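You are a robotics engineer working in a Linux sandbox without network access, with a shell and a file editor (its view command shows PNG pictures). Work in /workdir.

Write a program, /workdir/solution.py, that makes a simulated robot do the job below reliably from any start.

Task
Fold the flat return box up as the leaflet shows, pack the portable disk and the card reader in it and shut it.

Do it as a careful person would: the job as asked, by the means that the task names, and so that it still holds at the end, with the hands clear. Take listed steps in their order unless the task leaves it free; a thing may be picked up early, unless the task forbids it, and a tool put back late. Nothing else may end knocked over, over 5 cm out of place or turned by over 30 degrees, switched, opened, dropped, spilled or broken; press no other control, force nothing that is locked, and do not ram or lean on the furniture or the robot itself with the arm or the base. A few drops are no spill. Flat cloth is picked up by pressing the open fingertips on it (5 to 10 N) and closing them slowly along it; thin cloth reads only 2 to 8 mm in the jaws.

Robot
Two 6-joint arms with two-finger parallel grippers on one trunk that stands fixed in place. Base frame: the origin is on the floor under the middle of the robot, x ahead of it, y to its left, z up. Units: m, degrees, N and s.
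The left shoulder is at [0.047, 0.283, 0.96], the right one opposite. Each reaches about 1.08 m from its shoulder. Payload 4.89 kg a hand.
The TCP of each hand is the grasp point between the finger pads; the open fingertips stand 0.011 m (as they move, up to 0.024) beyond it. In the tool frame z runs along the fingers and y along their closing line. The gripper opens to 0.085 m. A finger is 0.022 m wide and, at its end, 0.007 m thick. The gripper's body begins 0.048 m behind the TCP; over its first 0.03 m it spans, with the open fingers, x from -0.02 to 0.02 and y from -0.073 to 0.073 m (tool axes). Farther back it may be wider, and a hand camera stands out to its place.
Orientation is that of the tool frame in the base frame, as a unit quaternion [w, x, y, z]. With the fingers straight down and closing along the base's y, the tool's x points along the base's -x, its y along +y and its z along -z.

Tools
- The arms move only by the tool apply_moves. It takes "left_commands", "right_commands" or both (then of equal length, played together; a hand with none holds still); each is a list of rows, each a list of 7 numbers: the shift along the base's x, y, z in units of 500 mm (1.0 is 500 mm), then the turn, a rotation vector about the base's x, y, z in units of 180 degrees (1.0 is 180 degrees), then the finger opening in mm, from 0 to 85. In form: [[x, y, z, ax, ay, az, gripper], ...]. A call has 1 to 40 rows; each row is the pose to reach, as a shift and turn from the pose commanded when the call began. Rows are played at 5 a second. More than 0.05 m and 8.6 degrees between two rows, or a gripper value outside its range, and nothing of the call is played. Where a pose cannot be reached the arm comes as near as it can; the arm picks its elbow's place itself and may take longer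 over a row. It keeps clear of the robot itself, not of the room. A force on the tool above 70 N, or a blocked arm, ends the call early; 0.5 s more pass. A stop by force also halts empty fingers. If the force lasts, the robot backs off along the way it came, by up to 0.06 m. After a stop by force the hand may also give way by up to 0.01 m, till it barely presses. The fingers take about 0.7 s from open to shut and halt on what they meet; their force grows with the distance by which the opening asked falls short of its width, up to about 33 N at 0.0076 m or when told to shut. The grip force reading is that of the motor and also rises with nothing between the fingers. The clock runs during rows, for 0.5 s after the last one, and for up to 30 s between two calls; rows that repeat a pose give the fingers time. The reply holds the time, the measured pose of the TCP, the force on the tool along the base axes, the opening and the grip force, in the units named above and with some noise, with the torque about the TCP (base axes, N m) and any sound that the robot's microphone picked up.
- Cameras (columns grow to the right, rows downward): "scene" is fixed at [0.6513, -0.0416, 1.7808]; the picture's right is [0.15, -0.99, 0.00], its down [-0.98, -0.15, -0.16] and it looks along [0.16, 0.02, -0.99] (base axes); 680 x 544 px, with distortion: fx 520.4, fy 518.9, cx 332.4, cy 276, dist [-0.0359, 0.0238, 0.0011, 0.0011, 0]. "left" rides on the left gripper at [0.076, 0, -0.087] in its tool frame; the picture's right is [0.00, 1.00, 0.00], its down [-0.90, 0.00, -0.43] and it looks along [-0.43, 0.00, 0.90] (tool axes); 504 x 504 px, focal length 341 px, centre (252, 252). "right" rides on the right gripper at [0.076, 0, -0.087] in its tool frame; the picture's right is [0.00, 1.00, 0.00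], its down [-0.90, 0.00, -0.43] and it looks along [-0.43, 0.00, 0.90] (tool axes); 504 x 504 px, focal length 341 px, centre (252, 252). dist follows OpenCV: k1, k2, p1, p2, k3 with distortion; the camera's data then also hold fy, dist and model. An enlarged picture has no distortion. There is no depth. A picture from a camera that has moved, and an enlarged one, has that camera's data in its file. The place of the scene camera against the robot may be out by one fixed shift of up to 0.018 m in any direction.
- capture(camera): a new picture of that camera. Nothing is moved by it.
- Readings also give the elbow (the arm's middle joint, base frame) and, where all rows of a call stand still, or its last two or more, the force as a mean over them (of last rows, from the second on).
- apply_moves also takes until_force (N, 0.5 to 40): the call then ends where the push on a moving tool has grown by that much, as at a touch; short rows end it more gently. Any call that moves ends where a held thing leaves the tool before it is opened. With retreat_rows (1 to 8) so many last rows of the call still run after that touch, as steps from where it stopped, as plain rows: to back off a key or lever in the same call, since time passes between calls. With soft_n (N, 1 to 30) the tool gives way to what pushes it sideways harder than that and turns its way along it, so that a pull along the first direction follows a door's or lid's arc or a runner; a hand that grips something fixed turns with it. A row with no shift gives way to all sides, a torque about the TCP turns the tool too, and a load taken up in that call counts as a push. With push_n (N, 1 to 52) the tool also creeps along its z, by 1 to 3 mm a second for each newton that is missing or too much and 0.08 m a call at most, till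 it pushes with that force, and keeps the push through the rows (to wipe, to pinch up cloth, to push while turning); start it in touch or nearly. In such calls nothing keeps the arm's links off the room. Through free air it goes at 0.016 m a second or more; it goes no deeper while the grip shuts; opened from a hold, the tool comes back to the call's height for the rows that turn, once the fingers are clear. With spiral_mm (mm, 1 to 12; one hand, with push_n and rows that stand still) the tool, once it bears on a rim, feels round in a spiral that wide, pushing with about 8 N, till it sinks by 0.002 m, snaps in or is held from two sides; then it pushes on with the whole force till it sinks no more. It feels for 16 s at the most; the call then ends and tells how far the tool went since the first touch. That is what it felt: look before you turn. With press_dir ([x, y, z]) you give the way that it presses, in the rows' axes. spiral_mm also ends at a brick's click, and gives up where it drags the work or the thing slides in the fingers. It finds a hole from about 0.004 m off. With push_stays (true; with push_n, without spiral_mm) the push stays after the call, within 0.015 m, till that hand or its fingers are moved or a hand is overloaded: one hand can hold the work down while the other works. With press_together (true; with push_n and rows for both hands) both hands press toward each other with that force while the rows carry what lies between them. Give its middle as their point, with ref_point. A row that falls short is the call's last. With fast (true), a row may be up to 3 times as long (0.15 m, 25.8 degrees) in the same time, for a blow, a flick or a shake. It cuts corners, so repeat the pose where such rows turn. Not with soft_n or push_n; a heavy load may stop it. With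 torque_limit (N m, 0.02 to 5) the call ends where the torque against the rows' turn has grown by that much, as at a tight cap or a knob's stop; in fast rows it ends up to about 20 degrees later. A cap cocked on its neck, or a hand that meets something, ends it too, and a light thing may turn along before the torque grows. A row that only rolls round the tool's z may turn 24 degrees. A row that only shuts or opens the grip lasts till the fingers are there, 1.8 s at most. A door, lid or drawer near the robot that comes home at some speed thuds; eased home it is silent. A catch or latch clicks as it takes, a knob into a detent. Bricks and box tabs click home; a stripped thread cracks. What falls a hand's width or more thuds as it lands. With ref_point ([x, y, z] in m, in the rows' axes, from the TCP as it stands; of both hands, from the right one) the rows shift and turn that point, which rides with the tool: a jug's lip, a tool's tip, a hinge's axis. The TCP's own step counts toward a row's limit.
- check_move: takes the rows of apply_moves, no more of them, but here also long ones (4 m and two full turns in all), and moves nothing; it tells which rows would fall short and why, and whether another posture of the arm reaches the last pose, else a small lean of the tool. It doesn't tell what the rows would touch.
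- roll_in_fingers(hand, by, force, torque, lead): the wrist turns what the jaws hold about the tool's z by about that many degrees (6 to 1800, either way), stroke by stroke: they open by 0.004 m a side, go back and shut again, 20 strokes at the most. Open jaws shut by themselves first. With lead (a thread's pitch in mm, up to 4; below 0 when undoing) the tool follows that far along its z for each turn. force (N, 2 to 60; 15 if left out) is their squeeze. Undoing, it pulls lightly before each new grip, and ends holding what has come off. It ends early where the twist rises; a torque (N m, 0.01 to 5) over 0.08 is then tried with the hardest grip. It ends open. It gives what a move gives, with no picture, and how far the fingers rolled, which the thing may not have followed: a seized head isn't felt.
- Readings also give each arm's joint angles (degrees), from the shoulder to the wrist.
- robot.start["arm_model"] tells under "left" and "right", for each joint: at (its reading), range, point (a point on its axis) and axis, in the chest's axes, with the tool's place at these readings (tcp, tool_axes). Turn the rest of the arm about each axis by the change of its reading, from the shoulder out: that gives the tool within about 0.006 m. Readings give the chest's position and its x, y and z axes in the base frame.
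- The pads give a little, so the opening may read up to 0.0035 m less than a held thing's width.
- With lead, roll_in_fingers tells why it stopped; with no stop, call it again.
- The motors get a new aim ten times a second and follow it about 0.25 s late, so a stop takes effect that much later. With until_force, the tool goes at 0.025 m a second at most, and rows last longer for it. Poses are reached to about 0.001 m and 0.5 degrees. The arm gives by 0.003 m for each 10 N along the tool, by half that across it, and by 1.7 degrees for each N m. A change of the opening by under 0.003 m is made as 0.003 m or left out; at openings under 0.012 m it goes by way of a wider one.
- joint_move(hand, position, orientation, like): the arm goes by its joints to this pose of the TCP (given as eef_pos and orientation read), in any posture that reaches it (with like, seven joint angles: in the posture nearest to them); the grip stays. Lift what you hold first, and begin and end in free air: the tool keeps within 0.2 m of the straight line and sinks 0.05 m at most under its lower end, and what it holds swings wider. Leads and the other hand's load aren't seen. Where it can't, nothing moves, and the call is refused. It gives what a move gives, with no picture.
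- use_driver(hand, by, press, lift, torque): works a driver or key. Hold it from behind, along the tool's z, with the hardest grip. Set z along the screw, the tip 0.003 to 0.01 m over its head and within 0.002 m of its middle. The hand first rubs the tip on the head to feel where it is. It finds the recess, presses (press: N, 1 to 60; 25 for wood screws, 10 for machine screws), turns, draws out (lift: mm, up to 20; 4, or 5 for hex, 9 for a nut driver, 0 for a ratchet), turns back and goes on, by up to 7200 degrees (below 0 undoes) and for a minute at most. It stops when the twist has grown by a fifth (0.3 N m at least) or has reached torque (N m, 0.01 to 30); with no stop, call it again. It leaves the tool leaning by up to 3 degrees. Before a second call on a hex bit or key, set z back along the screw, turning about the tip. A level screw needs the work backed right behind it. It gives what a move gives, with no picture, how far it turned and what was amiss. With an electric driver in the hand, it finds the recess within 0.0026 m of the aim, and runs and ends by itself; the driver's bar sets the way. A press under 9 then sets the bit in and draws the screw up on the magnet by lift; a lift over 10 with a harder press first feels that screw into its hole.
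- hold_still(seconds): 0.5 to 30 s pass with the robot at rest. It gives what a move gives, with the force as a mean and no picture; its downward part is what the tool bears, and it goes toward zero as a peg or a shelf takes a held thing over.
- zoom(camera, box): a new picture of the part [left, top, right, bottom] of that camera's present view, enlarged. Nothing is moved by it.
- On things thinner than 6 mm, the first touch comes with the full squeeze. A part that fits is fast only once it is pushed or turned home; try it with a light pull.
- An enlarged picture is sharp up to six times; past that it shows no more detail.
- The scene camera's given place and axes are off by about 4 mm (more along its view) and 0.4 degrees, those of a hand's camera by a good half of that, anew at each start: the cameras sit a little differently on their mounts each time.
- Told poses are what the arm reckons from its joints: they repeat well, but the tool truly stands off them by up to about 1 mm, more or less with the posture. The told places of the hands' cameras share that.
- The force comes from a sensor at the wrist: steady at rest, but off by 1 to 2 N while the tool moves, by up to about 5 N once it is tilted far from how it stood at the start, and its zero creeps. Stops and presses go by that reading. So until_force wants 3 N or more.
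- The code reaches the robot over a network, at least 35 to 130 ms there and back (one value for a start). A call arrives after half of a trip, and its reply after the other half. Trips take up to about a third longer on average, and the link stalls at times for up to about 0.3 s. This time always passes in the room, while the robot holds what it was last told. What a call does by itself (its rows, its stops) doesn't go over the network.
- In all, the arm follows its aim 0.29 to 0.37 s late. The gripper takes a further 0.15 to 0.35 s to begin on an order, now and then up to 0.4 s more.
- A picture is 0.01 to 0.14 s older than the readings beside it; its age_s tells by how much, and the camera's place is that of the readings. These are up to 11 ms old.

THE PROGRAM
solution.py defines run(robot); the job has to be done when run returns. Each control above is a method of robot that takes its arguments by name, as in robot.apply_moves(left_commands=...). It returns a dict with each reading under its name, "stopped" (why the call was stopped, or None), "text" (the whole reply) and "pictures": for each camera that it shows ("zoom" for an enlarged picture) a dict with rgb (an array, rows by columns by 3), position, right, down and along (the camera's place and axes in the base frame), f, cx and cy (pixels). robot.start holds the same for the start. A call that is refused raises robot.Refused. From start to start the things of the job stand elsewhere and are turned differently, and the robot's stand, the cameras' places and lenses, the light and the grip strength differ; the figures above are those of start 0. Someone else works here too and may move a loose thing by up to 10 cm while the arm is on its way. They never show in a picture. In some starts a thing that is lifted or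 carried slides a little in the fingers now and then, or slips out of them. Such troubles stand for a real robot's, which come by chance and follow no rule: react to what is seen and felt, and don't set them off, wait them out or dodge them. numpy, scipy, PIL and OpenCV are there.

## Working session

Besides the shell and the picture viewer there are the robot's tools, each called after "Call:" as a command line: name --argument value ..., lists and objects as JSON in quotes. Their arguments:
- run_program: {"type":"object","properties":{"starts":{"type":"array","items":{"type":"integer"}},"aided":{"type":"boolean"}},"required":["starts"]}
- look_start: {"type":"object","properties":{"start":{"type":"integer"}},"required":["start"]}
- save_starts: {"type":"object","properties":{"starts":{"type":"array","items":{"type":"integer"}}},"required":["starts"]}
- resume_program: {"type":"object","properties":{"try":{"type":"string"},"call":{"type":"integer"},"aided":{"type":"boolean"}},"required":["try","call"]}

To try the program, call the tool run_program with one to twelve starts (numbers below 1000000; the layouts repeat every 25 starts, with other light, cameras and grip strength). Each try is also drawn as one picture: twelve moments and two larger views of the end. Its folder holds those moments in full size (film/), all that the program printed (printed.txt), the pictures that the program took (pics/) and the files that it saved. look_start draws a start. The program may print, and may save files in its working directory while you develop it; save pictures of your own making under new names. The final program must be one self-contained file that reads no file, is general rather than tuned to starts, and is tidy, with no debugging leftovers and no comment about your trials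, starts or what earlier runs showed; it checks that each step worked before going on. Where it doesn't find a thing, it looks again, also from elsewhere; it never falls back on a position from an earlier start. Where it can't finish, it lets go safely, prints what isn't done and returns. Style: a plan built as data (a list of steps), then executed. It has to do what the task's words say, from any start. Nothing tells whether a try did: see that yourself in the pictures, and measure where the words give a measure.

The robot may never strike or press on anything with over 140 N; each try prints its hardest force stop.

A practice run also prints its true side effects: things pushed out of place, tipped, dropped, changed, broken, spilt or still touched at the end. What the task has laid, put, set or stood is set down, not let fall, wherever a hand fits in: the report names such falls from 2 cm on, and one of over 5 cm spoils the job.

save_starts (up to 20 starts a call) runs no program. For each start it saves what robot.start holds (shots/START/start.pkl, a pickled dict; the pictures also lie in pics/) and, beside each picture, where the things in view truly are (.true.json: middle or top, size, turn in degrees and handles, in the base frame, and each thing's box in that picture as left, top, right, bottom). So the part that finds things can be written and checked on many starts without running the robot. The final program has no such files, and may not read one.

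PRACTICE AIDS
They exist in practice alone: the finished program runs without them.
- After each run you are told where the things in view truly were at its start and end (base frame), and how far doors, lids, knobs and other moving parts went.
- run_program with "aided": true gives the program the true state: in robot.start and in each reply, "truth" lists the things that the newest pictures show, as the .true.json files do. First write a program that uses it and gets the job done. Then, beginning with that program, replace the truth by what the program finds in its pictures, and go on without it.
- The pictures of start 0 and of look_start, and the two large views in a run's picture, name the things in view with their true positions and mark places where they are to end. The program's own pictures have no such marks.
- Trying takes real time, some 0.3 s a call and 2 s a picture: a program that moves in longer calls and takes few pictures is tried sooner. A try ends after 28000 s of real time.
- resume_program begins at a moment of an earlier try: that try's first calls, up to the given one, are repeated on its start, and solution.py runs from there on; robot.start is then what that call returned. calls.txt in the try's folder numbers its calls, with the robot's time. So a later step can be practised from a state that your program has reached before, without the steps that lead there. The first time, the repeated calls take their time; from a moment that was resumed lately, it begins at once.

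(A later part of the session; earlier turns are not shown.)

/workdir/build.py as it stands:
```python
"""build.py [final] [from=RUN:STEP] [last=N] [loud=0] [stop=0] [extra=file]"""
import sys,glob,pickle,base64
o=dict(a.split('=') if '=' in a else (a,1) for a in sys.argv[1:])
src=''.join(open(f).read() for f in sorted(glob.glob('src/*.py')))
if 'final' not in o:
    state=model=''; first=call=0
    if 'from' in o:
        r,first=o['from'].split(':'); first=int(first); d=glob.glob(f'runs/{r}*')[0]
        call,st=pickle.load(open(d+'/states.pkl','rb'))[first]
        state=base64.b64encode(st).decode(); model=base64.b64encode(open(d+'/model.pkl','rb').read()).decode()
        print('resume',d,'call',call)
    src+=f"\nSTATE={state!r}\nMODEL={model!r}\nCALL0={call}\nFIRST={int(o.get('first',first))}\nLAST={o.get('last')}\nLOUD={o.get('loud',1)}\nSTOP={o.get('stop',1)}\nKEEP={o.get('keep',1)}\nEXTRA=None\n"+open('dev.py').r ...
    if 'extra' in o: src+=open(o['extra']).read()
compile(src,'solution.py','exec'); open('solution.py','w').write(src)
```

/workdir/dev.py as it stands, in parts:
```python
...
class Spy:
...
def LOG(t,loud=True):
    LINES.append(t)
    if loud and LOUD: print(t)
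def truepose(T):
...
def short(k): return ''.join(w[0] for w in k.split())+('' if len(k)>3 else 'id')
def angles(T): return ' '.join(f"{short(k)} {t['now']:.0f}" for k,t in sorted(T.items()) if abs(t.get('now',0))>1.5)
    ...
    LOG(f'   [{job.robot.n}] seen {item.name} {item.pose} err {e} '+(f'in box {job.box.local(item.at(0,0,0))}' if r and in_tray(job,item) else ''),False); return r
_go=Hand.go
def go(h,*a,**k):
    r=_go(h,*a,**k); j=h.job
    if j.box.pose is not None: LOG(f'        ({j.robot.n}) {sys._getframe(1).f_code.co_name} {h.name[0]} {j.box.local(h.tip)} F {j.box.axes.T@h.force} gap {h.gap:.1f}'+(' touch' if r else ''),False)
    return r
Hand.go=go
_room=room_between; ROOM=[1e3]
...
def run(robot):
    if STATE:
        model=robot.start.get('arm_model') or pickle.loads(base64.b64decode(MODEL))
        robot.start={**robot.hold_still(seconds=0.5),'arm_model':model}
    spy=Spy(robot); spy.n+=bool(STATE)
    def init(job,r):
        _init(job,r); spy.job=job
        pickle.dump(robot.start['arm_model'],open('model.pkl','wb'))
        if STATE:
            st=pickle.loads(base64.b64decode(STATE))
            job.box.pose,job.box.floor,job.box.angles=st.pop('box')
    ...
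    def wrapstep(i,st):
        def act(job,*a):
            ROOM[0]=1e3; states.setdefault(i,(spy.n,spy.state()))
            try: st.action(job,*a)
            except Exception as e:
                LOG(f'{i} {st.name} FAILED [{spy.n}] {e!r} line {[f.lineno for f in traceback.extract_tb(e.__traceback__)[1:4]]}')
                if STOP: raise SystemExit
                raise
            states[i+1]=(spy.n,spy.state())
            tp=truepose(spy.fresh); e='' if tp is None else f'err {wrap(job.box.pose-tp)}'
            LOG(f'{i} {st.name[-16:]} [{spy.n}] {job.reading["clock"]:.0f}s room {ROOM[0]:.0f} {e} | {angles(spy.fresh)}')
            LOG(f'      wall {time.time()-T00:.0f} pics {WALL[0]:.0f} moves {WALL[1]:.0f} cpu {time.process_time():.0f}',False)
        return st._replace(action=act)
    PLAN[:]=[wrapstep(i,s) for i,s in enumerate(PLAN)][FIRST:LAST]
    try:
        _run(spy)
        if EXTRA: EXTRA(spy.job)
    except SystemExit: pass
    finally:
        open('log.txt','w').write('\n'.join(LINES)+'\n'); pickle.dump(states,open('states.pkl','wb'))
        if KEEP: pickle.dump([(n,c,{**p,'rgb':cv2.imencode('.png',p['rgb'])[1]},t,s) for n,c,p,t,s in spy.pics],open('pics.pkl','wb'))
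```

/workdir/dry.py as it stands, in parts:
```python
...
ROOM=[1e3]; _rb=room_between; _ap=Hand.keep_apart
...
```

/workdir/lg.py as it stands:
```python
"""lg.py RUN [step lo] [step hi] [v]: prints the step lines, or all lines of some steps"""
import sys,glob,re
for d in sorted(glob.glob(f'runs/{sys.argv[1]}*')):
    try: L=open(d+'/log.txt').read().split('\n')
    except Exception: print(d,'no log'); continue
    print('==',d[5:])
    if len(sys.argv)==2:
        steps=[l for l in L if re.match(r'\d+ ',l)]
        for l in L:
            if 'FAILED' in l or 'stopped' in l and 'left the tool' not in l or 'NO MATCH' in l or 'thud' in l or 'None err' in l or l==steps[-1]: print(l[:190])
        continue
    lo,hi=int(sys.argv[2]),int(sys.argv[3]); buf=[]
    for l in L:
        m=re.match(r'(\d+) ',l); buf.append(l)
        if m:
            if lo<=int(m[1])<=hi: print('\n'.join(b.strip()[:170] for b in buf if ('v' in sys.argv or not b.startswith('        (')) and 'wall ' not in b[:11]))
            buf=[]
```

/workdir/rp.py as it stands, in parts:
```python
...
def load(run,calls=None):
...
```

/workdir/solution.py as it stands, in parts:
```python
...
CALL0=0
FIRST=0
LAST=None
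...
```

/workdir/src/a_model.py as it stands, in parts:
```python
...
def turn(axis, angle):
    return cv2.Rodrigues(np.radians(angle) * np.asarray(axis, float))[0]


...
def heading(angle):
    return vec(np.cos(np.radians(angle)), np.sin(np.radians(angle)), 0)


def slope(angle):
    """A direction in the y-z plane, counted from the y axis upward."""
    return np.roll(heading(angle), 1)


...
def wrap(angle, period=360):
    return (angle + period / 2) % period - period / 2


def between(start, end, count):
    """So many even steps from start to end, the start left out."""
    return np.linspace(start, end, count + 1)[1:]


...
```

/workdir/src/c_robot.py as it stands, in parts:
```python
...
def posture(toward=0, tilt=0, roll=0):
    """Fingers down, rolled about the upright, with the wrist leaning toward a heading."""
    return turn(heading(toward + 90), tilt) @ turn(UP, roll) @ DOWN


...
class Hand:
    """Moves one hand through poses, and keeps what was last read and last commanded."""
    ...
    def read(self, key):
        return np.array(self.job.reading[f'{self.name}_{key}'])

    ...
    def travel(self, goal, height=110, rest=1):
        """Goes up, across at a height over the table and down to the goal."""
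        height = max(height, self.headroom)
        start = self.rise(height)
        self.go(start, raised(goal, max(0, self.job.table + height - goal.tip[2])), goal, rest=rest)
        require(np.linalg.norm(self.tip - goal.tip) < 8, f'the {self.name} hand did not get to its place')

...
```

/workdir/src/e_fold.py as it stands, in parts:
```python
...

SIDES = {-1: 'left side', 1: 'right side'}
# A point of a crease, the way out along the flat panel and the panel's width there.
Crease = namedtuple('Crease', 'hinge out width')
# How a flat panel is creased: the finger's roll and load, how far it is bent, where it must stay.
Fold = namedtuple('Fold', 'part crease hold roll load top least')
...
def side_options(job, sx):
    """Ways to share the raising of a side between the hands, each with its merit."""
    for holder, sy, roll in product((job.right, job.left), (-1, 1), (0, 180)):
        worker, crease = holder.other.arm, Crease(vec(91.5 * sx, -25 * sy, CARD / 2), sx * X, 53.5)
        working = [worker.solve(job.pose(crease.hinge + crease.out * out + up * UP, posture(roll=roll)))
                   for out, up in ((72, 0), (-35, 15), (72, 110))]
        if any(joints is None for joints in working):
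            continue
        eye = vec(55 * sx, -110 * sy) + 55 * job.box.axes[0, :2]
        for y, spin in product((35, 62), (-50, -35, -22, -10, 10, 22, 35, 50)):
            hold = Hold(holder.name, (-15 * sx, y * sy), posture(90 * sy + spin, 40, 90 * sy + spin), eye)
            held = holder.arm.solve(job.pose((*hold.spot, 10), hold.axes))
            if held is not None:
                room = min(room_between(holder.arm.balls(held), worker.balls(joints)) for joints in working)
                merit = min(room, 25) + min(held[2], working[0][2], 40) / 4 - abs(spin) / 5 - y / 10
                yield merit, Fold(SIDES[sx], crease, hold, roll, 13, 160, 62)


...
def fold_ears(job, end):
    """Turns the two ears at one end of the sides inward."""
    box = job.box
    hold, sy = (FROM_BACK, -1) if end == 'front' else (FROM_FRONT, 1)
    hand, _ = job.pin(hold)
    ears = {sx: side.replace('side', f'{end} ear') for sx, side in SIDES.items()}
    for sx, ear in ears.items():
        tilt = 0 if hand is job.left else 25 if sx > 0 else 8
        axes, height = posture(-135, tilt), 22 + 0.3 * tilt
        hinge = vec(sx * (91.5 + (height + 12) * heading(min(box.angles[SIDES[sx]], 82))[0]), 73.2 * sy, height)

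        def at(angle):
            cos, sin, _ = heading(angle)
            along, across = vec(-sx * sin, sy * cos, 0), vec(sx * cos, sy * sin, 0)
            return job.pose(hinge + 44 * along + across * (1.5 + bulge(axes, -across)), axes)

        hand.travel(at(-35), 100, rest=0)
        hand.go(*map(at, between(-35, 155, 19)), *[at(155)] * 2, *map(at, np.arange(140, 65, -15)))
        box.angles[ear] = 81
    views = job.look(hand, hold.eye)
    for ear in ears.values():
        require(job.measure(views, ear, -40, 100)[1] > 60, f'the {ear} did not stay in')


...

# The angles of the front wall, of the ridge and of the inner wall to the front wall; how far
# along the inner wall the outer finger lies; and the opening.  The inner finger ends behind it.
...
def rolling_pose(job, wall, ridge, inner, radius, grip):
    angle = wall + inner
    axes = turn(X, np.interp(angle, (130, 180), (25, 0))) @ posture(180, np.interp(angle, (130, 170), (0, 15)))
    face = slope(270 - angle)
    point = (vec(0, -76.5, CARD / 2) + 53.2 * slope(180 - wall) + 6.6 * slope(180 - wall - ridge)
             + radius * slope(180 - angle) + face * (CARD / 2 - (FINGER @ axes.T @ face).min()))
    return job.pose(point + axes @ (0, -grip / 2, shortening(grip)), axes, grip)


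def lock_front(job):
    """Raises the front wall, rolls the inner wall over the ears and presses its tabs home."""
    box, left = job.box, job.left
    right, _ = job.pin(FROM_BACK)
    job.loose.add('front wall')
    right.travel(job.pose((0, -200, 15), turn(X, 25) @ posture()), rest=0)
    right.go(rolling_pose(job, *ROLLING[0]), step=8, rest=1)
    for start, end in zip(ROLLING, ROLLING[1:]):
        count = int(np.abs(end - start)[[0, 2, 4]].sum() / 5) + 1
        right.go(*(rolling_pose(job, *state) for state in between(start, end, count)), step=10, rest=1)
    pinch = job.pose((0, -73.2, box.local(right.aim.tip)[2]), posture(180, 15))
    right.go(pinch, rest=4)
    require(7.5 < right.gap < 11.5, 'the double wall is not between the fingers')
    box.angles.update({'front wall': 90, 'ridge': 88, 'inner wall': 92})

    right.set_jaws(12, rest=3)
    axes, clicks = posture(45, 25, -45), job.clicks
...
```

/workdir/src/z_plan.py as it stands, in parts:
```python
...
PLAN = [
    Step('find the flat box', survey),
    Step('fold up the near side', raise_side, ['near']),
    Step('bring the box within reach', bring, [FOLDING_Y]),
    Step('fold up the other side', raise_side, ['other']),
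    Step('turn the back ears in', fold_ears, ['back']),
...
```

```bash
cd /workdir; python3 lg.py 041_start4 1 1 v | grep -E "sweep|pry"; python3 lg.py 041_start4 11 11 v | grep -E "sweep"; python3 lg.py 041_start4 13 13 v
python3 - <<'E'
import re
s=open('src/e_fold.py').read()
s=s.replace("Fold(SIDES[sx], crease, hold, roll, 13, 160, 62)","Fold(SIDES[sx], crease, hold, roll, 13, SIDE_TOP, 62)")
s=s.replace("SIDES = {-1: 'left side', 1: 'right side'}\n","SIDES = {-1: 'left side', 1: 'right side'}\nSIDE_TOP, EAR_TOP = 178, 155\n")
s=s.replace("""        hand.travel(at(-35), 100, rest=0)
        hand.go(*map(at, between(-35, 155, 19)), *[at(155)] * 2, *map(at, np.arange(140, 65, -15)))""",
"""        hand.travel(at(-55), 100, rest=0)
        hand.go(*map(at, between(-55, EAR_TOP, 20)), *[at(EAR_TOP)] * 2, *map(at, np.arange(140, 65, -15)))""")
s=s.replace("heading(min(box.angles[SIDES[sx]], 82))","heading(min(box.angles[SIDES[sx]], 86))")
a=s.index("# The angles of the front wall, of the ridge"); b=s.index("    face = slope(270 - angle)")
s=s[:a]+'''# The angles of the front wall, of the ridge and of the inner wall to the front wall; how far along
# the inner wall the leading finger lies; the opening; the hand's tilt.  An open finger curls under
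# a load along its length, so the hand tilts to take the load on the pad.
ROLLING = np.array([(0, 12, 104, 20, 0, 25), (25, 12, 106, 20, 0, 25), (50, 12, 102, 28, 0, 14),
                    (70, 12, 96, 35, 0, 7), (87, 12, 86, 35, 0, 3), (87, 12, 86, 35, 45, 3),
                    (87, 12, 92, 35, 48, 30), (88, 12, 120, 36, 41, 27), (88, 20, 140, 38, 32, 18),
                    (90, 40, 160, 40, 22, 6), (90, 80, 180, 42, 12, 0)], float)


def rolling_pose(job, wall, ridge, inner, radius, grip, tilt):
    angle = wall + inner
    axes = turn(X, tilt) @ posture(180, np.interp(angle, (130, 170), (0, 15)))
'''+s[b:]
s=s.replace("[[0, 2, 4]].sum() / 5)","[[0, 2, 4, 5]].sum() / 6)")
open('src/e_fold.py','w').write(s)

d=open('dev.py').read()
d=d.replace('''    r=_go(h,*a,**k); j=h.job
''','''    j=h.job
    if TRACING[0] and len(a)>SPLIT and 'until_force' not in k:
        for i in range(0,len(a),SPLIT): r=go(h,*a[i:i+SPLIT],**{**k,'rest':max(1,k.get('rest',0))})
        return r
    r=_go(h,*a,**k)
''')
d=d.replace('''(' touch' if r else ''),False)
''','''(' touch' if r else ''),False)
    if TRACING[0]: peek(j)
''')
d=d.replace("_go=Hand.go\n",'''_go=Hand.go; TRACING=[0]
def peek(j):
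    T={}; n=len(j.robot.pics)
    for c in ('scene','left','right'): j.robot.capture(camera=c); T.update(j.robot.fresh)
    del j.robot.pics[n:]
    tp=truepose(T); LOG('            T '+' '.join(f"{short(k)} {t['now']:.0f}" for k,t in sorted(T.items()) if 'now' in t and short(k) in TRACING[0])+('' if tp is None else f' moved {wrap(tp-j.box.pose)}'),False)
''')
d=d.replace("            ROOM[0]=1e3; states","            TRACING[0]=TRACE.get(i); ROOM[0]=1e3; states")
d=d.replace('''    if STATE:
        model=''','''    global STATE,CALL0
    steps=range(len(PLAN))[FIRST:LAST]
    if robot.start['clock']<1:
        STATE=''; CALL0=0; steps=range(len(PLAN))[:LAST]
        me=min(STARTS,key=lambda n:np.abs(np.array(robot.start['left_eef_pos']+robot.start['right_eef_pos'])-STARTS[n]).sum())
        globals().update(VAR.get(me,{})); LOG(f'layout {me} {VAR.get(me,"")}',False)
    elif ONLY: steps=ONLY
    if STATE:
        model=''')
d=d.replace("PLAN[:]=[wrapstep(i,s) for i,s in enumerate(PLAN)][FIRST:LAST]","PLAN[:]=[wrapstep(i,PLAN[i]) for i in steps]")
open('dev.py','w').write(d)
b=open('build.py').read()
b=b.replace('''EXTRA=None\\n"+open''','''EXTRA=None\\nVAR={{}}\\nTRACE={{}}\\nSPLIT=99\\nONLY={eval('['+o.get('only','')+']')}\\nSTARTS={STARTS}\\n"+open''')
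b=b.replace("    state=model=''","    STARTS={n:(lambda s:list(map(float,list(s['left_eef_pos'])+list(s['right_eef_pos']))))(pickle.load(open(f'shots/{n}/start.pkl','rb'))) for n in range(25)}\n    state=model=''")
open('build.py','w').write(b)
E
sed -i "s/np.array(robot.start\['left_eef_pos'\]+robot.start\['right_eef_pos'\])/np.r_[robot.start['left_eef_pos'],robot.start['right_eef_pos']]/" dev.py
cat > x1.py <<'E'
VAR={0:dict(SIDE_TOP=172),18:dict(SIDE_TOP=178),22:dict(SIDE_TOP=185),4:dict(SIDE_TOP=178,EAR_TOP=168)}
TRACE={9:'fw wt iw lfe rfe ls rs'.split(),13:'bw lid lf iw wt'.split(),17:'bw lid lf llw rlw lbe rbe'.split()}
SPLIT=8
E
cat dry.py | head -40; python3 build.py from=041_start4:13 only=13,17 last=10 loud=0 extra=x1.py
```

```text
(27) pry r [-160.4  -24.3    0.5] F [ 0.2  0.2 -0.1] gap 0.0
(28) pry r [-155.8  -24.2    0.7] F [-2.4  0.1  0.8] gap 0.0
(29) pry r [-155.6  -24.4    0.8] F [-16.   -0.3   3.7] gap 0.0
(30) pry r [-145.5  -25.3   31.3] F [-13.8  -1.    4.1] gap 0.0
(31) pry r [-160.4  -24.2    2.2] F [-0.1  0.1 -0.3] gap 0.0
(32) sweep r [-65.6 -23.9  24.3] F [-14.6   1.7  15.7] gap 0.0
(33) sweep r [-122.6  -24.6   72.3] F [ 0.1 -0.2 -0.3] gap 0.0
(170) sweep l [-63.1 222.3  11. ] F [ 0.4 -1.3  3.3] gap 0.0
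(171) sweep l [-109.7  222.7   66.2] F [-0.1 -0.5 -0.7] gap 0.0
== 041_start4
(187) travel l [-87.2 300.5 189.5] F [-0.  -1.  -0.6] gap 0.0
(188) rise r [ -2.6 155.4  33.8] F [ 1.4 -0.7 -0.9] gap 0.0
(189) travel r [ 0.7 15.  12. ] F [ 0.8 -0.3 -0.1] gap 0.0
(190) press r [ 0.5 15.5  8.4] F [-6.7 -4.  26.2] gap 0.0
(191) travel l [  0.2 149.4 190. ] F [ 0.2 -0.9 -0.1] gap 0.0
[192] match l f 66 lw 87 rw 88 [768.9 125.1   0.3] err [ 0.3  0.4 -0. ] | fw 90 iw 93 lbe 78 lfe 90 llw 87 ls 89 rbe 78 rfe 90 rs 89 wt 86
(193) travel l [  0.3 309.9  83.9] F [-2.6 -1.  -0.1] gap 40.2
(194) lift_lid l [  0.1 280.8  19.9] F [-2.3 -0.5 -0.2] gap 40.2
(195) set_jaws l [  0.5 280.8  19.9] F [-1.9 -1.  -0.2] gap 2.7
(197) lift_lid l [  0.2 228.9 140.6] F [ 1.2 -5.9 -4.3] gap 2.7
(198) set_jaws l [  0.2 229.  140.5] F [ 1.4 -1.3 -1. ] gap 49.5
(199) lift_lid l [ -0.4 217.4 204.4] F [ 0.5  0.2 -0.3] gap 49.5
(200) travel l [  0.3 149.1 215.5] F [ 0.1 -0.3 -0.6] gap 0.0
back wall 26..32
[201] match l bw 23 f 61 lw 87 lid 13 rw 86 [770.1 126.5   0.4] err [ 0.3  0.5 -0.3] | bw 25 fw 90 iw 106 lbe 81 lfe 90 ls 88 lid 12 lf 61 rbe 81 rfe 90 rs 88 wt 73
13 raise the lid [201] 519s room 44 err [ 0.3  0.5 -0.3] | bw 25 fw 90 iw 106 lbe 81 lfe 90 ls 88 lid 12 lf 61 rbe 81 rfe 90 rs 88 wt 73
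"""kinematic dry run: dry.py starts..."""
import pickle,json,types,sys,glob,time
exec(''.join(open(f).read() for f in sorted(glob.glob('src/*.py'))))
np.set_printoptions(precision=0,suppress=True,linewidth=200)
V='v' in sys.argv; _tc=table_corner
class Fake:
    Refused=type('Refused',(Exception,),{})
    def __init__(s,d):
        s.start=d; s.r={k:v for k,v in d.items() if k!='pictures'}; s.t=0; s.pics=0; s.bad=[]; s.elbow=99
        s.arm={n:Arm(d['arm_model'][n],np.array(d['chest position'])) for n in('left','right')}
    def apply_moves(s,**k):
        n='left' if 'left_commands' in k else 'right'; rows=k[n+'_commands']; r=s.r=dict(s.r)
        p0=1000*np.array(r[n+'_eef_pos']); R0=Rotation.from_quat(np.roll(r[n+'_orientation'],-1)).as_matrix()
        q=np.array(r[n+'_joint angles'],float); last=(p0,R0); assert len(rows)<=40
        for row in rows:
            p=p0+500*np.array(row[:3]); R=turn(180*np.array(row[3:6]),1)@R0
            assert np.linalg.norm(p-last[0])<50 and np.linalg.norm(turn_of(R@last[1].T))<8.6,(np.linalg.norm(p-last[0]),np.linalg.norm(turn_of(R@last[1].T))); last=p,R
            assert 0<=row[6]<=85
            j=s.arm[n].solve(Pose(p+24*R[:,2],R,0),q[Arm.JOINTS])
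            if j is None: s.bad.append((n,(p+24*R[:,2]).round()))
            else: q[Arm.JOINTS]=j; s.elbow=min(s.elbow,j[2])
        s.t+=len(rows)*.2+.7
        r[n+'_eef_pos']=p/1000; r[n+'_orientation']=np.roll(Rotation.from_matrix(R).as_quat(),1); r[n+'_joint angles']=q; r[n+'_finger_gap']=rows[-1][6]/1000
        r['stopped']=None; r[n+'_contact_force']=[0,0,30*('push_n' in k)]; return r
def require(h,t):
    if not h and any(w in t for w in('meet','reach','stands')): print('      !!',t,sys._getframe(1).f_code.co_name,[(sys._getframe(i).f_code.co_name,sys._getframe(i).f_lineno) for i in(4,5)],round(ROOM[0]),*WHERE())
def WHERE():
    f=sys._getframe(2).f_locals
    if 'others' not in f: return ()
    a=f['self'].arm.balls(f['joints']); b=f['others']; D=np.linalg.norm(a[0][:,None]-b[0],axis=2)-a[1][:,None]-b[1]; i,j=np.unravel_index(D.argmin(),D.shape)
    return f['self'].name,job.box.local(f['row'].tip),job.box.local(f['self'].other.tip),divmod(int(i),8),divmod(int(j),8)
def view(job,c): job.robot.pics+=1; return c
Job.view=view; Job.match_box=lambda *a,**k:True; Job.measure=lambda *a,**k:(90,90)
fit=lambda *a,**k:Fit(1,0); table_corner=lambda *a:EDGE
search=lambda v,t,y:(1,TRUE[t.name].copy())
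ROOM=[1e3]; _rb=room_between; _ap=Hand.keep_apart
def ap(h,rows):
    global room_between
    def rb(a,b): r=_rb(a,b); ROOM[0]=min(ROOM[0],r); return r
    room_between=rb; _ap(h,rows); room_between=_rb
resume runs/041_start4 call 186
```

Call:
run_program --starts '[0,18,22,4]' --aided true

```text
start 0: the program ran to its end; ended at 388 s after 239 calls; force stops 0; side effects: none; picture: runs/042_start0/film.png
truly, at the start (base frame, m): flat return box middle [0.817, 0.13, 0.741], turned -15.0 degrees; portable disk middle [0.735, -0.142, 0.748], turned -48.0 degrees; flat return box inside top [0.817, 0.131, 0.743], turned -15.0 degrees; card reader middle [0.958, -0.103, 0.748], turned 65.0 degrees; flat return box left back ear middle [0.728, 0.259, 0.741], turned to 0.0 degrees (shut 90.0, open 0.0); flat return box left side middle [0.702, 0.16, 0.741], turned to -0.0 degrees (shut 90.0, open 0.0); flat return box left front ear middle [0.676, 0.06, 0.741], turned to -0.0 degrees (shut 90.0, open 0.0); flat return box left lid wing middle [0.765, 0.355, 0.741], turned to 0.0 degrees (shut 90.0, open 0.0); flat return box back wall middle [0.843, 0.229, 0.741], turned to -0.0 degrees (shut 90.0, open 0.0); flat return box lid middle [0.868, 0.324, 0.741], turned to 0.0 degrees (shut 90.0, open 0.0); flat return box front wall middle [0.79, 0.03, 0.741], turned to -0.0 degrees (shut 90.0, open 0.0); flat return box wall top middle [0.783, 0.001, 0.741], turned to -0.0 degrees (shut 90.0, open 0.0); flat return box inner wall middle [0.775, -0.028, 0.741], turned to -0.0 degrees (shut 90.0, open 0.0); flat return box lid flap middle [0.891, 0.415, 0.741], turned to 0.0 degrees (shut 90.0, open 0.0); flat return box right back ear middle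 [0.957, 0.199, 0.741], turned to 0.0 degrees (shut 90.0, open 0.0); flat return box right side middle [0.931, 0.1, 0.741], turned to -0.0 degrees (shut 90.0, open 0.0)
truly, at the end (base frame, m): flat return box middle [0.768, 0.121, 0.742], turned 0.0 degrees; portable disk middle [0.735, -0.142, 0.748], turned -48.0 degrees; flat return box inside top [0.768, 0.123, 0.743], turned 0.0 degrees; card reader middle [0.958, -0.103, 0.748], turned 65.0 degrees; flat return box left lid wing middle [0.66, 0.325, 0.742], turned to 0.0 degrees (shut 90.0, open 0.0); flat return box lid flap middle [0.767, 0.416, 0.742], turned to 0.0 degrees (shut 90.0, open 0.0); flat return box lid middle [0.767, 0.322, 0.741], turned to 0.0 degrees (shut 90.0, open 0.0); laser pickup middle [0.728, 0.75, 0.745], turned -80.0 degrees; flat return box left back ear middle [0.704, 0.201, 0.768], turned to 77.0 degrees (shut 90.0, open 0.0); flat return box wall top middle [0.768, 0.047, 0.795], turned to 86.7 degrees (shut 90.0, open 0.0); flat return box back wall middle [0.768, 0.224, 0.742], turned to -0.0 degrees (shut 90.0, open 0.0); flat return box front wall middle [0.768, 0.044, 0.768], turned to 89.5 degrees (shut 90.0, open 0.0); spindle platter middle [0.828, 0.73, 0.745], turned -90.0 degrees; flat return box right lid wing middle [0.875, 0.326, 0.742], turned to 0.1 degrees (shut 90.0, open 0.0)
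truly, parts that move: flat return box left back ear turns from 90 (shut) to 0 (open) degrees: 0 at the start, -75.2 to 81.9 on the way, 77 at the end; flat return box left side turns from 90 (shut) to 0 (open) degrees: -0 at the start, -0 to 160.4 on the way, 89.1 at the end; flat return box left front ear turns from 90 (shut) to 0 (open) degrees: -0 at the start, -75.3 to 95.5 on the way, 89.6 at the end; flat return box left lid wing turns from 90 (shut) to 0 (open) degrees: 0 at the start, 0 to 0 on the way, 0 at the end; flat return box back wall turns from 90 (shut) to 0 (open) degrees: -0 at the start, -0.7 to 0.2 on the way, -0 at the end; flat return box lid turns from 90 (shut) to 0 (open) degrees: 0 at the start, -0.2 to 0.1 on the way, 0 at the end; flat return box front wall turns from 90 (shut) to 0 (open) degrees: -0 at the start, -0 to 91.3 on the way, 89.5 at the end; flat return box wall top turns from 90 (shut) to 0 (open) degrees: -0 at the start, -0 to 88.2 on the way, 86.7 at the end
Done.

start 18: the program ran to its end; ended at 382 s after 238 calls; force stops 0; side effects: none; picture: runs/042_start18/film.png
truly, at the start (base frame, m): flat return box middle [0.763, 0.172, 0.741], turned -25.0 degrees; portable disk middle [1.008, -0.06, 0.748], turned -59.0 degrees; flat return box inside top [0.764, 0.174, 0.743], turned -25.0 degrees; card reader middle [0.785, -0.098, 0.748], turned -70.0 degrees; flat return box left side middle [0.657, 0.223, 0.741], turned to -0.0 degrees (shut 90.0, open 0.0); flat return box left back ear middle [0.701, 0.315, 0.741], turned to 0.0 degrees (shut 90.0, open 0.0); flat return box left front ear middle [0.613, 0.13, 0.741], turned to -0.0 degrees (shut 90.0, open 0.0); flat return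 box left lid wing middle [0.754, 0.403, 0.741], turned to 0.0 degrees (shut 90.0, open 0.0); flat return box back wall middle [0.808, 0.266, 0.741], turned to -0.0 degrees (shut 90.0, open 0.0); flat return box front wall middle [0.719, 0.079, 0.741], turned to -0.0 degrees (shut 90.0, open 0.0); flat return box wall top middle [0.707, 0.052, 0.741], turned to -0.0 degrees (shut 90.0, open 0.0); flat return box lid middle [0.849, 0.354, 0.741], turned to 0.0 degrees (shut 90.0, open 0.0); flat return box inner wall middle [0.694, 0.025, 0.741], turned to -0.0 degrees (shut 90.0, open 0.0); flat return box right side middle [0.87, 0.122, 0.741], turned to -0.0 degrees (shut 90.0, open 0.0); flat return box right back ear middle [0.914, 0.215, 0.741], turned to 0.0 degrees (shut 90.0, open 0.0); flat return box lid flap middle [0.889, 0.439, 0.741], turned to 0.0 degrees (shut 90.0, open 0.0)
truly, at the end (base frame, m): flat return box middle [0.741, 0.122, 0.742], turned 1.0 degrees; portable disk middle [1.008, -0.06, 0.748], turned -59.0 degrees; flat return box inside top [0.74, 0.124, 0.743], turned 1.0 degrees; card reader middle [0.785, -0.098, 0.748], turned -70.0 degrees; flat return box left lid wing middle [0.631, 0.325, 0.742], turned to 0.0 degrees (shut 90.0, open 0.0); flat return box lid flap middle [0.737, 0.417, 0.742], turned to 0.0 degrees (shut 90.0, open 0.0); flat return box lid middle [0.738, 0.323, 0.741], turned to 0.0 degrees (shut 90.0, open 0.0); laser pickup middle [0.678, 0.75, 0.745], turned -80.0 degrees; flat return box left back ear middle [0.676, 0.201, 0.768], turned to 76.8 degrees (shut 90.0, open 0.0); spindle platter middle [0.778, 0.73, 0.745], turned -90.0 degrees; flat return box wall top middle [0.741, 0.048, 0.795], turned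 to 85.4 degrees (shut 90.0, open 0.0); flat return box back wall middle [0.739, 0.225, 0.742], turned to -0.0 degrees (shut 90.0, open 0.0); flat return box right lid wing middle [0.846, 0.328, 0.742], turned to 0.1 degrees (shut 90.0, open 0.0); flat return box front wall middle [0.741, 0.045, 0.768], turned to 89.5 degrees (shut 90.0, open 0.0); flat return box inner wall middle [0.741, 0.052, 0.769], turned to 93.8 degrees (shut 90.0, open 0.0); flat return box right back ear middle [0.803, 0.202, 0.768], turned to 78.6 degrees (shut 90.0, open 0.0)
truly, parts that move: flat return box left side turns from 90 (shut) to 0 (open) degrees: -0 at the start, -0 to 161.8 on the way, 89.1 at the end; flat return box left back ear turns from 90 (shut) to 0 (open) degrees: 0 at the start, -78.8 to 84.3 on the way, 76.8 at the end; flat return box left front ear turns from 90 (shut) to 0 (open) degrees: -0 at the start, -78.8 to 92.5 on the way, 89.6 at the end; flat return box left lid wing turns from 90 (shut) to 0 (open) degrees: 0 at the start, 0 to 0 on the way, 0 at the end; flat return box back wall turns from 90 (shut) to 0 (open) degrees: -0 at the start, -1 to 0.2 on the way, -0 at the end; flat return box front wall turns from 90 (shut) to 0 (open) degrees: -0 at the start, -0 to 90.9 on the way, 89.5 at the end; flat return box wall top turns from 90 (shut) to 0 (open) degrees: -0 at the start, -0 to 87 on the way, 85.4 at the end; flat return box lid turns from 90 (shut) to 0 (open) degrees: 0 at the start, -0.2 to 0.1 on the way, 0 at the end
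Done.

start 22: the program ran to its end; ended at 402 s after 246 calls; force stops 0; side effects: none; picture: runs/042_start22/film.png
truly, at the start (base frame, m): flat return box middle [0.774, 0.243, 0.741], turned -14.0 degrees; portable disk middle [0.795, -0.149, 0.748], turned 13.0 degrees; flat return box inside top [0.774, 0.245, 0.743], turned -14.0 degrees; card reader middle [0.816, -0.012, 0.748], turned 162.0 degrees; flat return box inner wall middle [0.735, 0.086, 0.741], turned to 0.0 degrees (shut 90.0, open 0.0); flat return box left back ear middle [0.684, 0.371, 0.741], turned to 0.0 degrees (shut 90.0, open 0.0); flat return box left side middle [0.659, 0.271, 0.741], turned to -0.0 degrees (shut 90.0, open 0.0); flat return box wall top middle [0.742, 0.114, 0.741], turned to -0.0 degrees (shut 90.0, open 0.0); flat return box left lid wing middle [0.718, 0.468, 0.741], turned to 0.0 degrees (shut 90.0, open 0.0); flat return box left front ear middle [0.635, 0.172, 0.741], turned to -0.0 degrees (shut 90.0, open 0.0); flat return box front wall middle [0.75, 0.143, 0.741], turned to -0.0 degrees (shut 90.0, open 0.0); flat return box back wall middle [0.798, 0.344, 0.741], turned to -0.0 degrees (shut 90.0, open 0.0); flat return box right front ear middle [0.864, 0.116, 0.741], turned to -0.0 degrees (shut 90.0, open 0.0); flat return box lid middle [0.822, 0.439, 0.741], turned to 0.0 degrees (shut 90.0, open 0.0)
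truly, at the end (base frame, m): flat return box middle [0.765, 0.122, 0.741], turned 0.0 degrees; portable disk middle [0.795, -0.149, 0.748], turned 13.0 degrees; flat return box inside top [0.765, 0.124, 0.743], turned 0.0 degrees; card reader middle [0.801, -0.06, 0.748], turned 162.0 degrees; flat return box left lid wing middle [0.658, 0.327, 0.742], turned to 0.0 degrees (shut 90.0, open 0.0); flat return box lid flap middle [0.766, 0.417, 0.742], turned to 0.0 degrees (shut 90.0, open 0.0); flat return box lid middle [0.765, 0.323, 0.741], turned to -0.0 degrees (shut 90.0, open 0.0); flat return box left back ear middle [0.702, 0.202, 0.768], turned to 76.2 degrees (shut 90.0, open 0.0); flat return box wall top middle [0.765, 0.048, 0.795], turned to 85.8 degrees (shut 90.0, open 0.0); laser pickup middle [0.728, 0.8, 0.745], turned -80.0 degrees; flat return box back wall middle [0.765, 0.225, 0.741], turned to 0.0 degrees (shut 90.0, open 0.0); flat return box front wall middle [0.765, 0.045, 0.768], turned to 89.5 degrees (shut 90.0, open 0.0); flat return box inner wall middle [0.765, 0.052, 0.769], turned to 93.4 degrees (shut 90.0, open 0.0); flat return box right lid wing middle [0.873, 0.326, 0.742], turned to 0.1 degrees (shut 90.0, open 0.0)
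truly, parts that move: flat return box inner wall turns from 90 (shut) to 0 (open) degrees: 0 at the start, -0.3 to 122.5 on the way, 93.4 at the end; flat return box left back ear turns from 90 (shut) to 0 (open) degrees: 0 at the start, -78.9 to 83.4 on the way, 76.2 at the end; flat return box left side turns from 90 (shut) to 0 (open) degrees: -0 at the start, -0 to 162.2 on the way, 89.1 at the end; flat return box wall top turns from 90 (shut) to 0 (open) degrees: -0 at the start, -0 to 87.5 on the way, 85.8 at the end; flat return box left lid wing turns from 90 (shut) to 0 (open) degrees: 0 at the start, 0 to 0 on the way, 0 at the end; flat return box left front ear turns from 90 (shut) to 0 (open) degrees: -0 at the start, -78.9 to 91.3 on the way, 89.6 at the end; flat return box front wall turns from 90 (shut) to 0 (open) degrees: -0 at the start, -0 to 90.6 on the way, 89.5 at the end; flat return box back wall turns from 90 (shut) to 0 (open) degrees: -0 at the start, -0.8 to 0.2 on the way, 0 at the end
Done.

start 4: the program ran to its end; ended at 375 s after 239 calls; force stops 0; side effects: none; picture: runs/042_start4/film.png
truly, at the start (base frame, m): flat return box middle [0.823, 0.153, 0.741], turned 41.0 degrees; portable disk middle [0.842, -0.132, 0.748], turned -28.0 degrees; flat return box inside top [0.822, 0.154, 0.743], turned 41.0 degrees; card reader middle [1.021, -0.198, 0.748], turned -165.0 degrees; flat return box left lid wing middle [0.608, 0.237, 0.741], turned to 0.0 degrees (shut 90.0, open 0.0); flat return box lid flap middle [0.63, 0.375, 0.741], turned to 0.0 degrees (shut 90.0, open 0.0); flat return box lid middle [0.691, 0.305, 0.741], turned to -0.0 degrees (shut 90.0, open 0.0); flat return box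 left back ear middle [0.667, 0.153, 0.741], turned to 0.0 degrees (shut 90.0, open 0.0); flat return box back wall middle [0.755, 0.231, 0.741], turned to -0.0 degrees (shut 90.0, open 0.0); flat return box right lid wing middle [0.77, 0.377, 0.741], turned to 0.0 degrees (shut 90.0, open 0.0); flat return box left side middle [0.734, 0.075, 0.741], turned to 0.0 degrees (shut 90.0, open 0.0); flat return box right back ear middle [0.845, 0.307, 0.741], turned to 0.0 degrees (shut 90.0, open 0.0)
truly, at the end (base frame, m): flat return box middle [0.767, 0.123, 0.741], turned 0.0 degrees; portable disk middle [0.842, -0.132, 0.748], turned -28.0 degrees; flat return box inside top [0.767, 0.124, 0.743], turned 0.0 degrees; card reader middle [1.021, -0.198, 0.748], turned -165.0 degrees; flat return box left lid wing middle [0.659, 0.327, 0.742], turned to 0.0 degrees (shut 90.0, open 0.0); flat return box lid flap middle [0.766, 0.417, 0.742], turned to 0.0 degrees (shut 90.0, open 0.0); flat return box lid middle [0.766, 0.324, 0.741], turned to -0.0 degrees (shut 90.0, open 0.0); laser pickup middle [0.728, 0.75, 0.745], turned -80.0 degrees; flat return box left back ear middle [0.704, 0.199, 0.768], turned to 82.6 degrees (shut 90.0, open 0.0); flat return box wall top middle [0.767, 0.049, 0.795], turned to 85.5 degrees (shut 90.0, open 0.0); flat return box back wall middle [0.766, 0.226, 0.741], turned to 0.0 degrees (shut 90.0, open 0.0); flat return box front wall middle [0.767, 0.046, 0.768], turned to 89.5 degrees (shut 90.0, open 0.0); spindle platter middle [0.828, 0.73, 0.745], turned -90.0 degrees; flat return box inner wall middle [0.767, 0.053, 0.769], turned to 93.7 degrees (shut 90.0, open 0.0); flat return box right lid wing middle [0.873, 0.327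, 0.742], turned to 0.1 degrees (shut 90.0, open 0.0)
truly, parts that move: flat return box left lid wing turns from 90 (shut) to 0 (open) degrees: 0 at the start, 0 to 0 on the way, 0 at the end; flat return box lid flap turns from 90 (shut) to 0 (open) degrees: 0 at the start, 0 to 0 on the way, 0 at the end; flat return box lid turns from 90 (shut) to 0 (open) degrees: -0 at the start, -0.2 to 0.1 on the way, -0 at the end; flat return box left back ear turns from 90 (shut) to 0 (open) degrees: 0 at the start, -78.9 to 83 on the way, 82.6 at the end; flat return box back wall turns from 90 (shut) to 0 (open) degrees: -0 at the start, -1 to 0.2 on the way, 0 at the end; flat return box right lid wing turns from 90 (shut) to 0 (open) degrees: 0 at the start, 0 to 0.1 on the way, 0.1 at the end; flat return box left side turns from 90 (shut) to 0 (open) degrees: 0 at the start, 0 to 161.5 on the way, 89.1 at the end; flat return box right back ear turns from 90 (shut) to 0 (open) degrees: 0 at the start, -76.7 to 84.8 on the way, 84.4 at the end
Done.
```

Call:
resume_program --try "041_start4" --call 186 --aided true

```text
start 4: the program ran to its end; ended at 512 s after 43 calls; force stops 1, the hardest at 70 N; side effects: return box is still touched; return box flap is still touched; picture: runs/043_start4/film.png
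truly, at the start (base frame, m): flat return box middle [0.823, 0.153, 0.741], turned 41.0 degrees; portable disk middle [0.842, -0.132, 0.748], turned -28.0 degrees; flat return box inside top [0.822, 0.154, 0.743], turned 41.0 degrees; card reader middle [1.021, -0.198, 0.748], turned -165.0 degrees; flat return box left lid wing middle [0.608, 0.237, 0.741], turned to 0.0 degrees (shut 90.0, open 0.0); flat return box lid flap middle [0.63, 0.375, 0.741], turned to 0.0 degrees (shut 90.0, open 0.0); flat return box lid middle [0.691, 0.305, 0.741], turned to -0.0 degrees (shut 90.0, open 0.0); flat return box left back ear middle [0.667, 0.153, 0.741], turned to 0.0 degrees (shut 90.0, open 0.0); flat return box back wall middle [0.755, 0.231, 0.741], turned to -0.0 degrees (shut 90.0, open 0.0); flat return box right lid wing middle [0.77, 0.377, 0.741], turned to 0.0 degrees (shut 90.0, open 0.0); flat return box left side middle [0.734, 0.075, 0.741], turned to 0.0 degrees (shut 90.0, open 0.0); flat return box right back ear middle [0.845, 0.307, 0.741], turned to 0.0 degrees (shut 90.0, open 0.0)
truly, at the end (base frame, m): flat return box middle [0.769, 0.126, 0.742], turned 1.0 degrees; portable disk middle [0.842, -0.132, 0.748], turned -28.0 degrees; flat return box inside top [0.769, 0.128, 0.743], turned 1.0 degrees; card reader middle [1.021, -0.198, 0.748], turned -165.0 degrees; flat return box lid flap middle [0.767, 0.294, 0.925], turned to 52.0 degrees (shut 90.0, open 0.0); flat return box inner wall middle [0.77, 0.056, 0.77], turned to 104.7 degrees (shut 90.0, open 0.0); flat return box front wall middle [0.77, 0.049, 0.768], turned to 89.7 degrees (shut 90.0, open 0.0); flat return box wall top middle [0.77, 0.053, 0.795], turned to 74.3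 degrees (shut 90.0, open 0.0); flat return box left side middle [0.677, 0.125, 0.768], turned to 88.2 degrees (shut 90.0, open 0.0); flat return box back wall middle [0.768, 0.223, 0.759], turned to 40.9 degrees (shut 90.0, open 0.0); flat return box left back ear middle [0.705, 0.201, 0.769], turned to 84.4 degrees (shut 90.0, open 0.0); flat return box right side middle [0.862, 0.127, 0.768], turned to 88.2 degrees (shut 90.0, open 0.0); flat return box right back ear middle [0.832, 0.203, 0.769], turned to 84.4 degrees (shut 90.0, open 0.0); flat return box lid middle [0.768, 0.273, 0.841], turned to 23.5 degrees (shut 90.0, open 0.0); flat return box right lid wing middle [0.856, 0.258, 0.853], turned to 87.2 degrees (shut 90.0, open 0.0); flat return box left lid wing middle [0.68, 0.256, 0.853], turned to 87.1 degrees (shut 90.0, open 0.0)
truly, parts that move: flat return box left lid wing turns from 90 (shut) to 0 (open) degrees: 0 at the start, 0 to 166.1 on the way, 87.1 at the end; flat return box lid flap turns from 90 (shut) to 0 (open) degrees: 0 at the start, 0 to 127.2 on the way, 52 at the end; flat return box lid turns from 90 (shut) to 0 (open) degrees: -0 at the start, -0.2 to 37.7 on the way, 23.5 at the end; flat return box left back ear turns from 90 (shut) to 0 (open) degrees: 0 at the start, -35.3 to 84.4 on the way, 84.4 at the end; flat return box back wall turns from 90 (shut) to 0 (open) degrees: -0 at the start, -1.1 to 40.9 on the way, 40.9 at the end; flat return box right lid wing turns from 90 (shut) to 0 (open) degrees: 0 at the start, 0 to 166.9 on the way, 87.2 at the end; flat return box left side turns from 90 (shut) to 0 (open) degrees: 0 at the start, 0 to 149.4 on the way, 88.2 at the end; flat return box right back ear turns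 from 90 (shut) to 0 (open) degrees: 0 at the start, -28.2 to 84.4 on the way, 84.4 at the end
```

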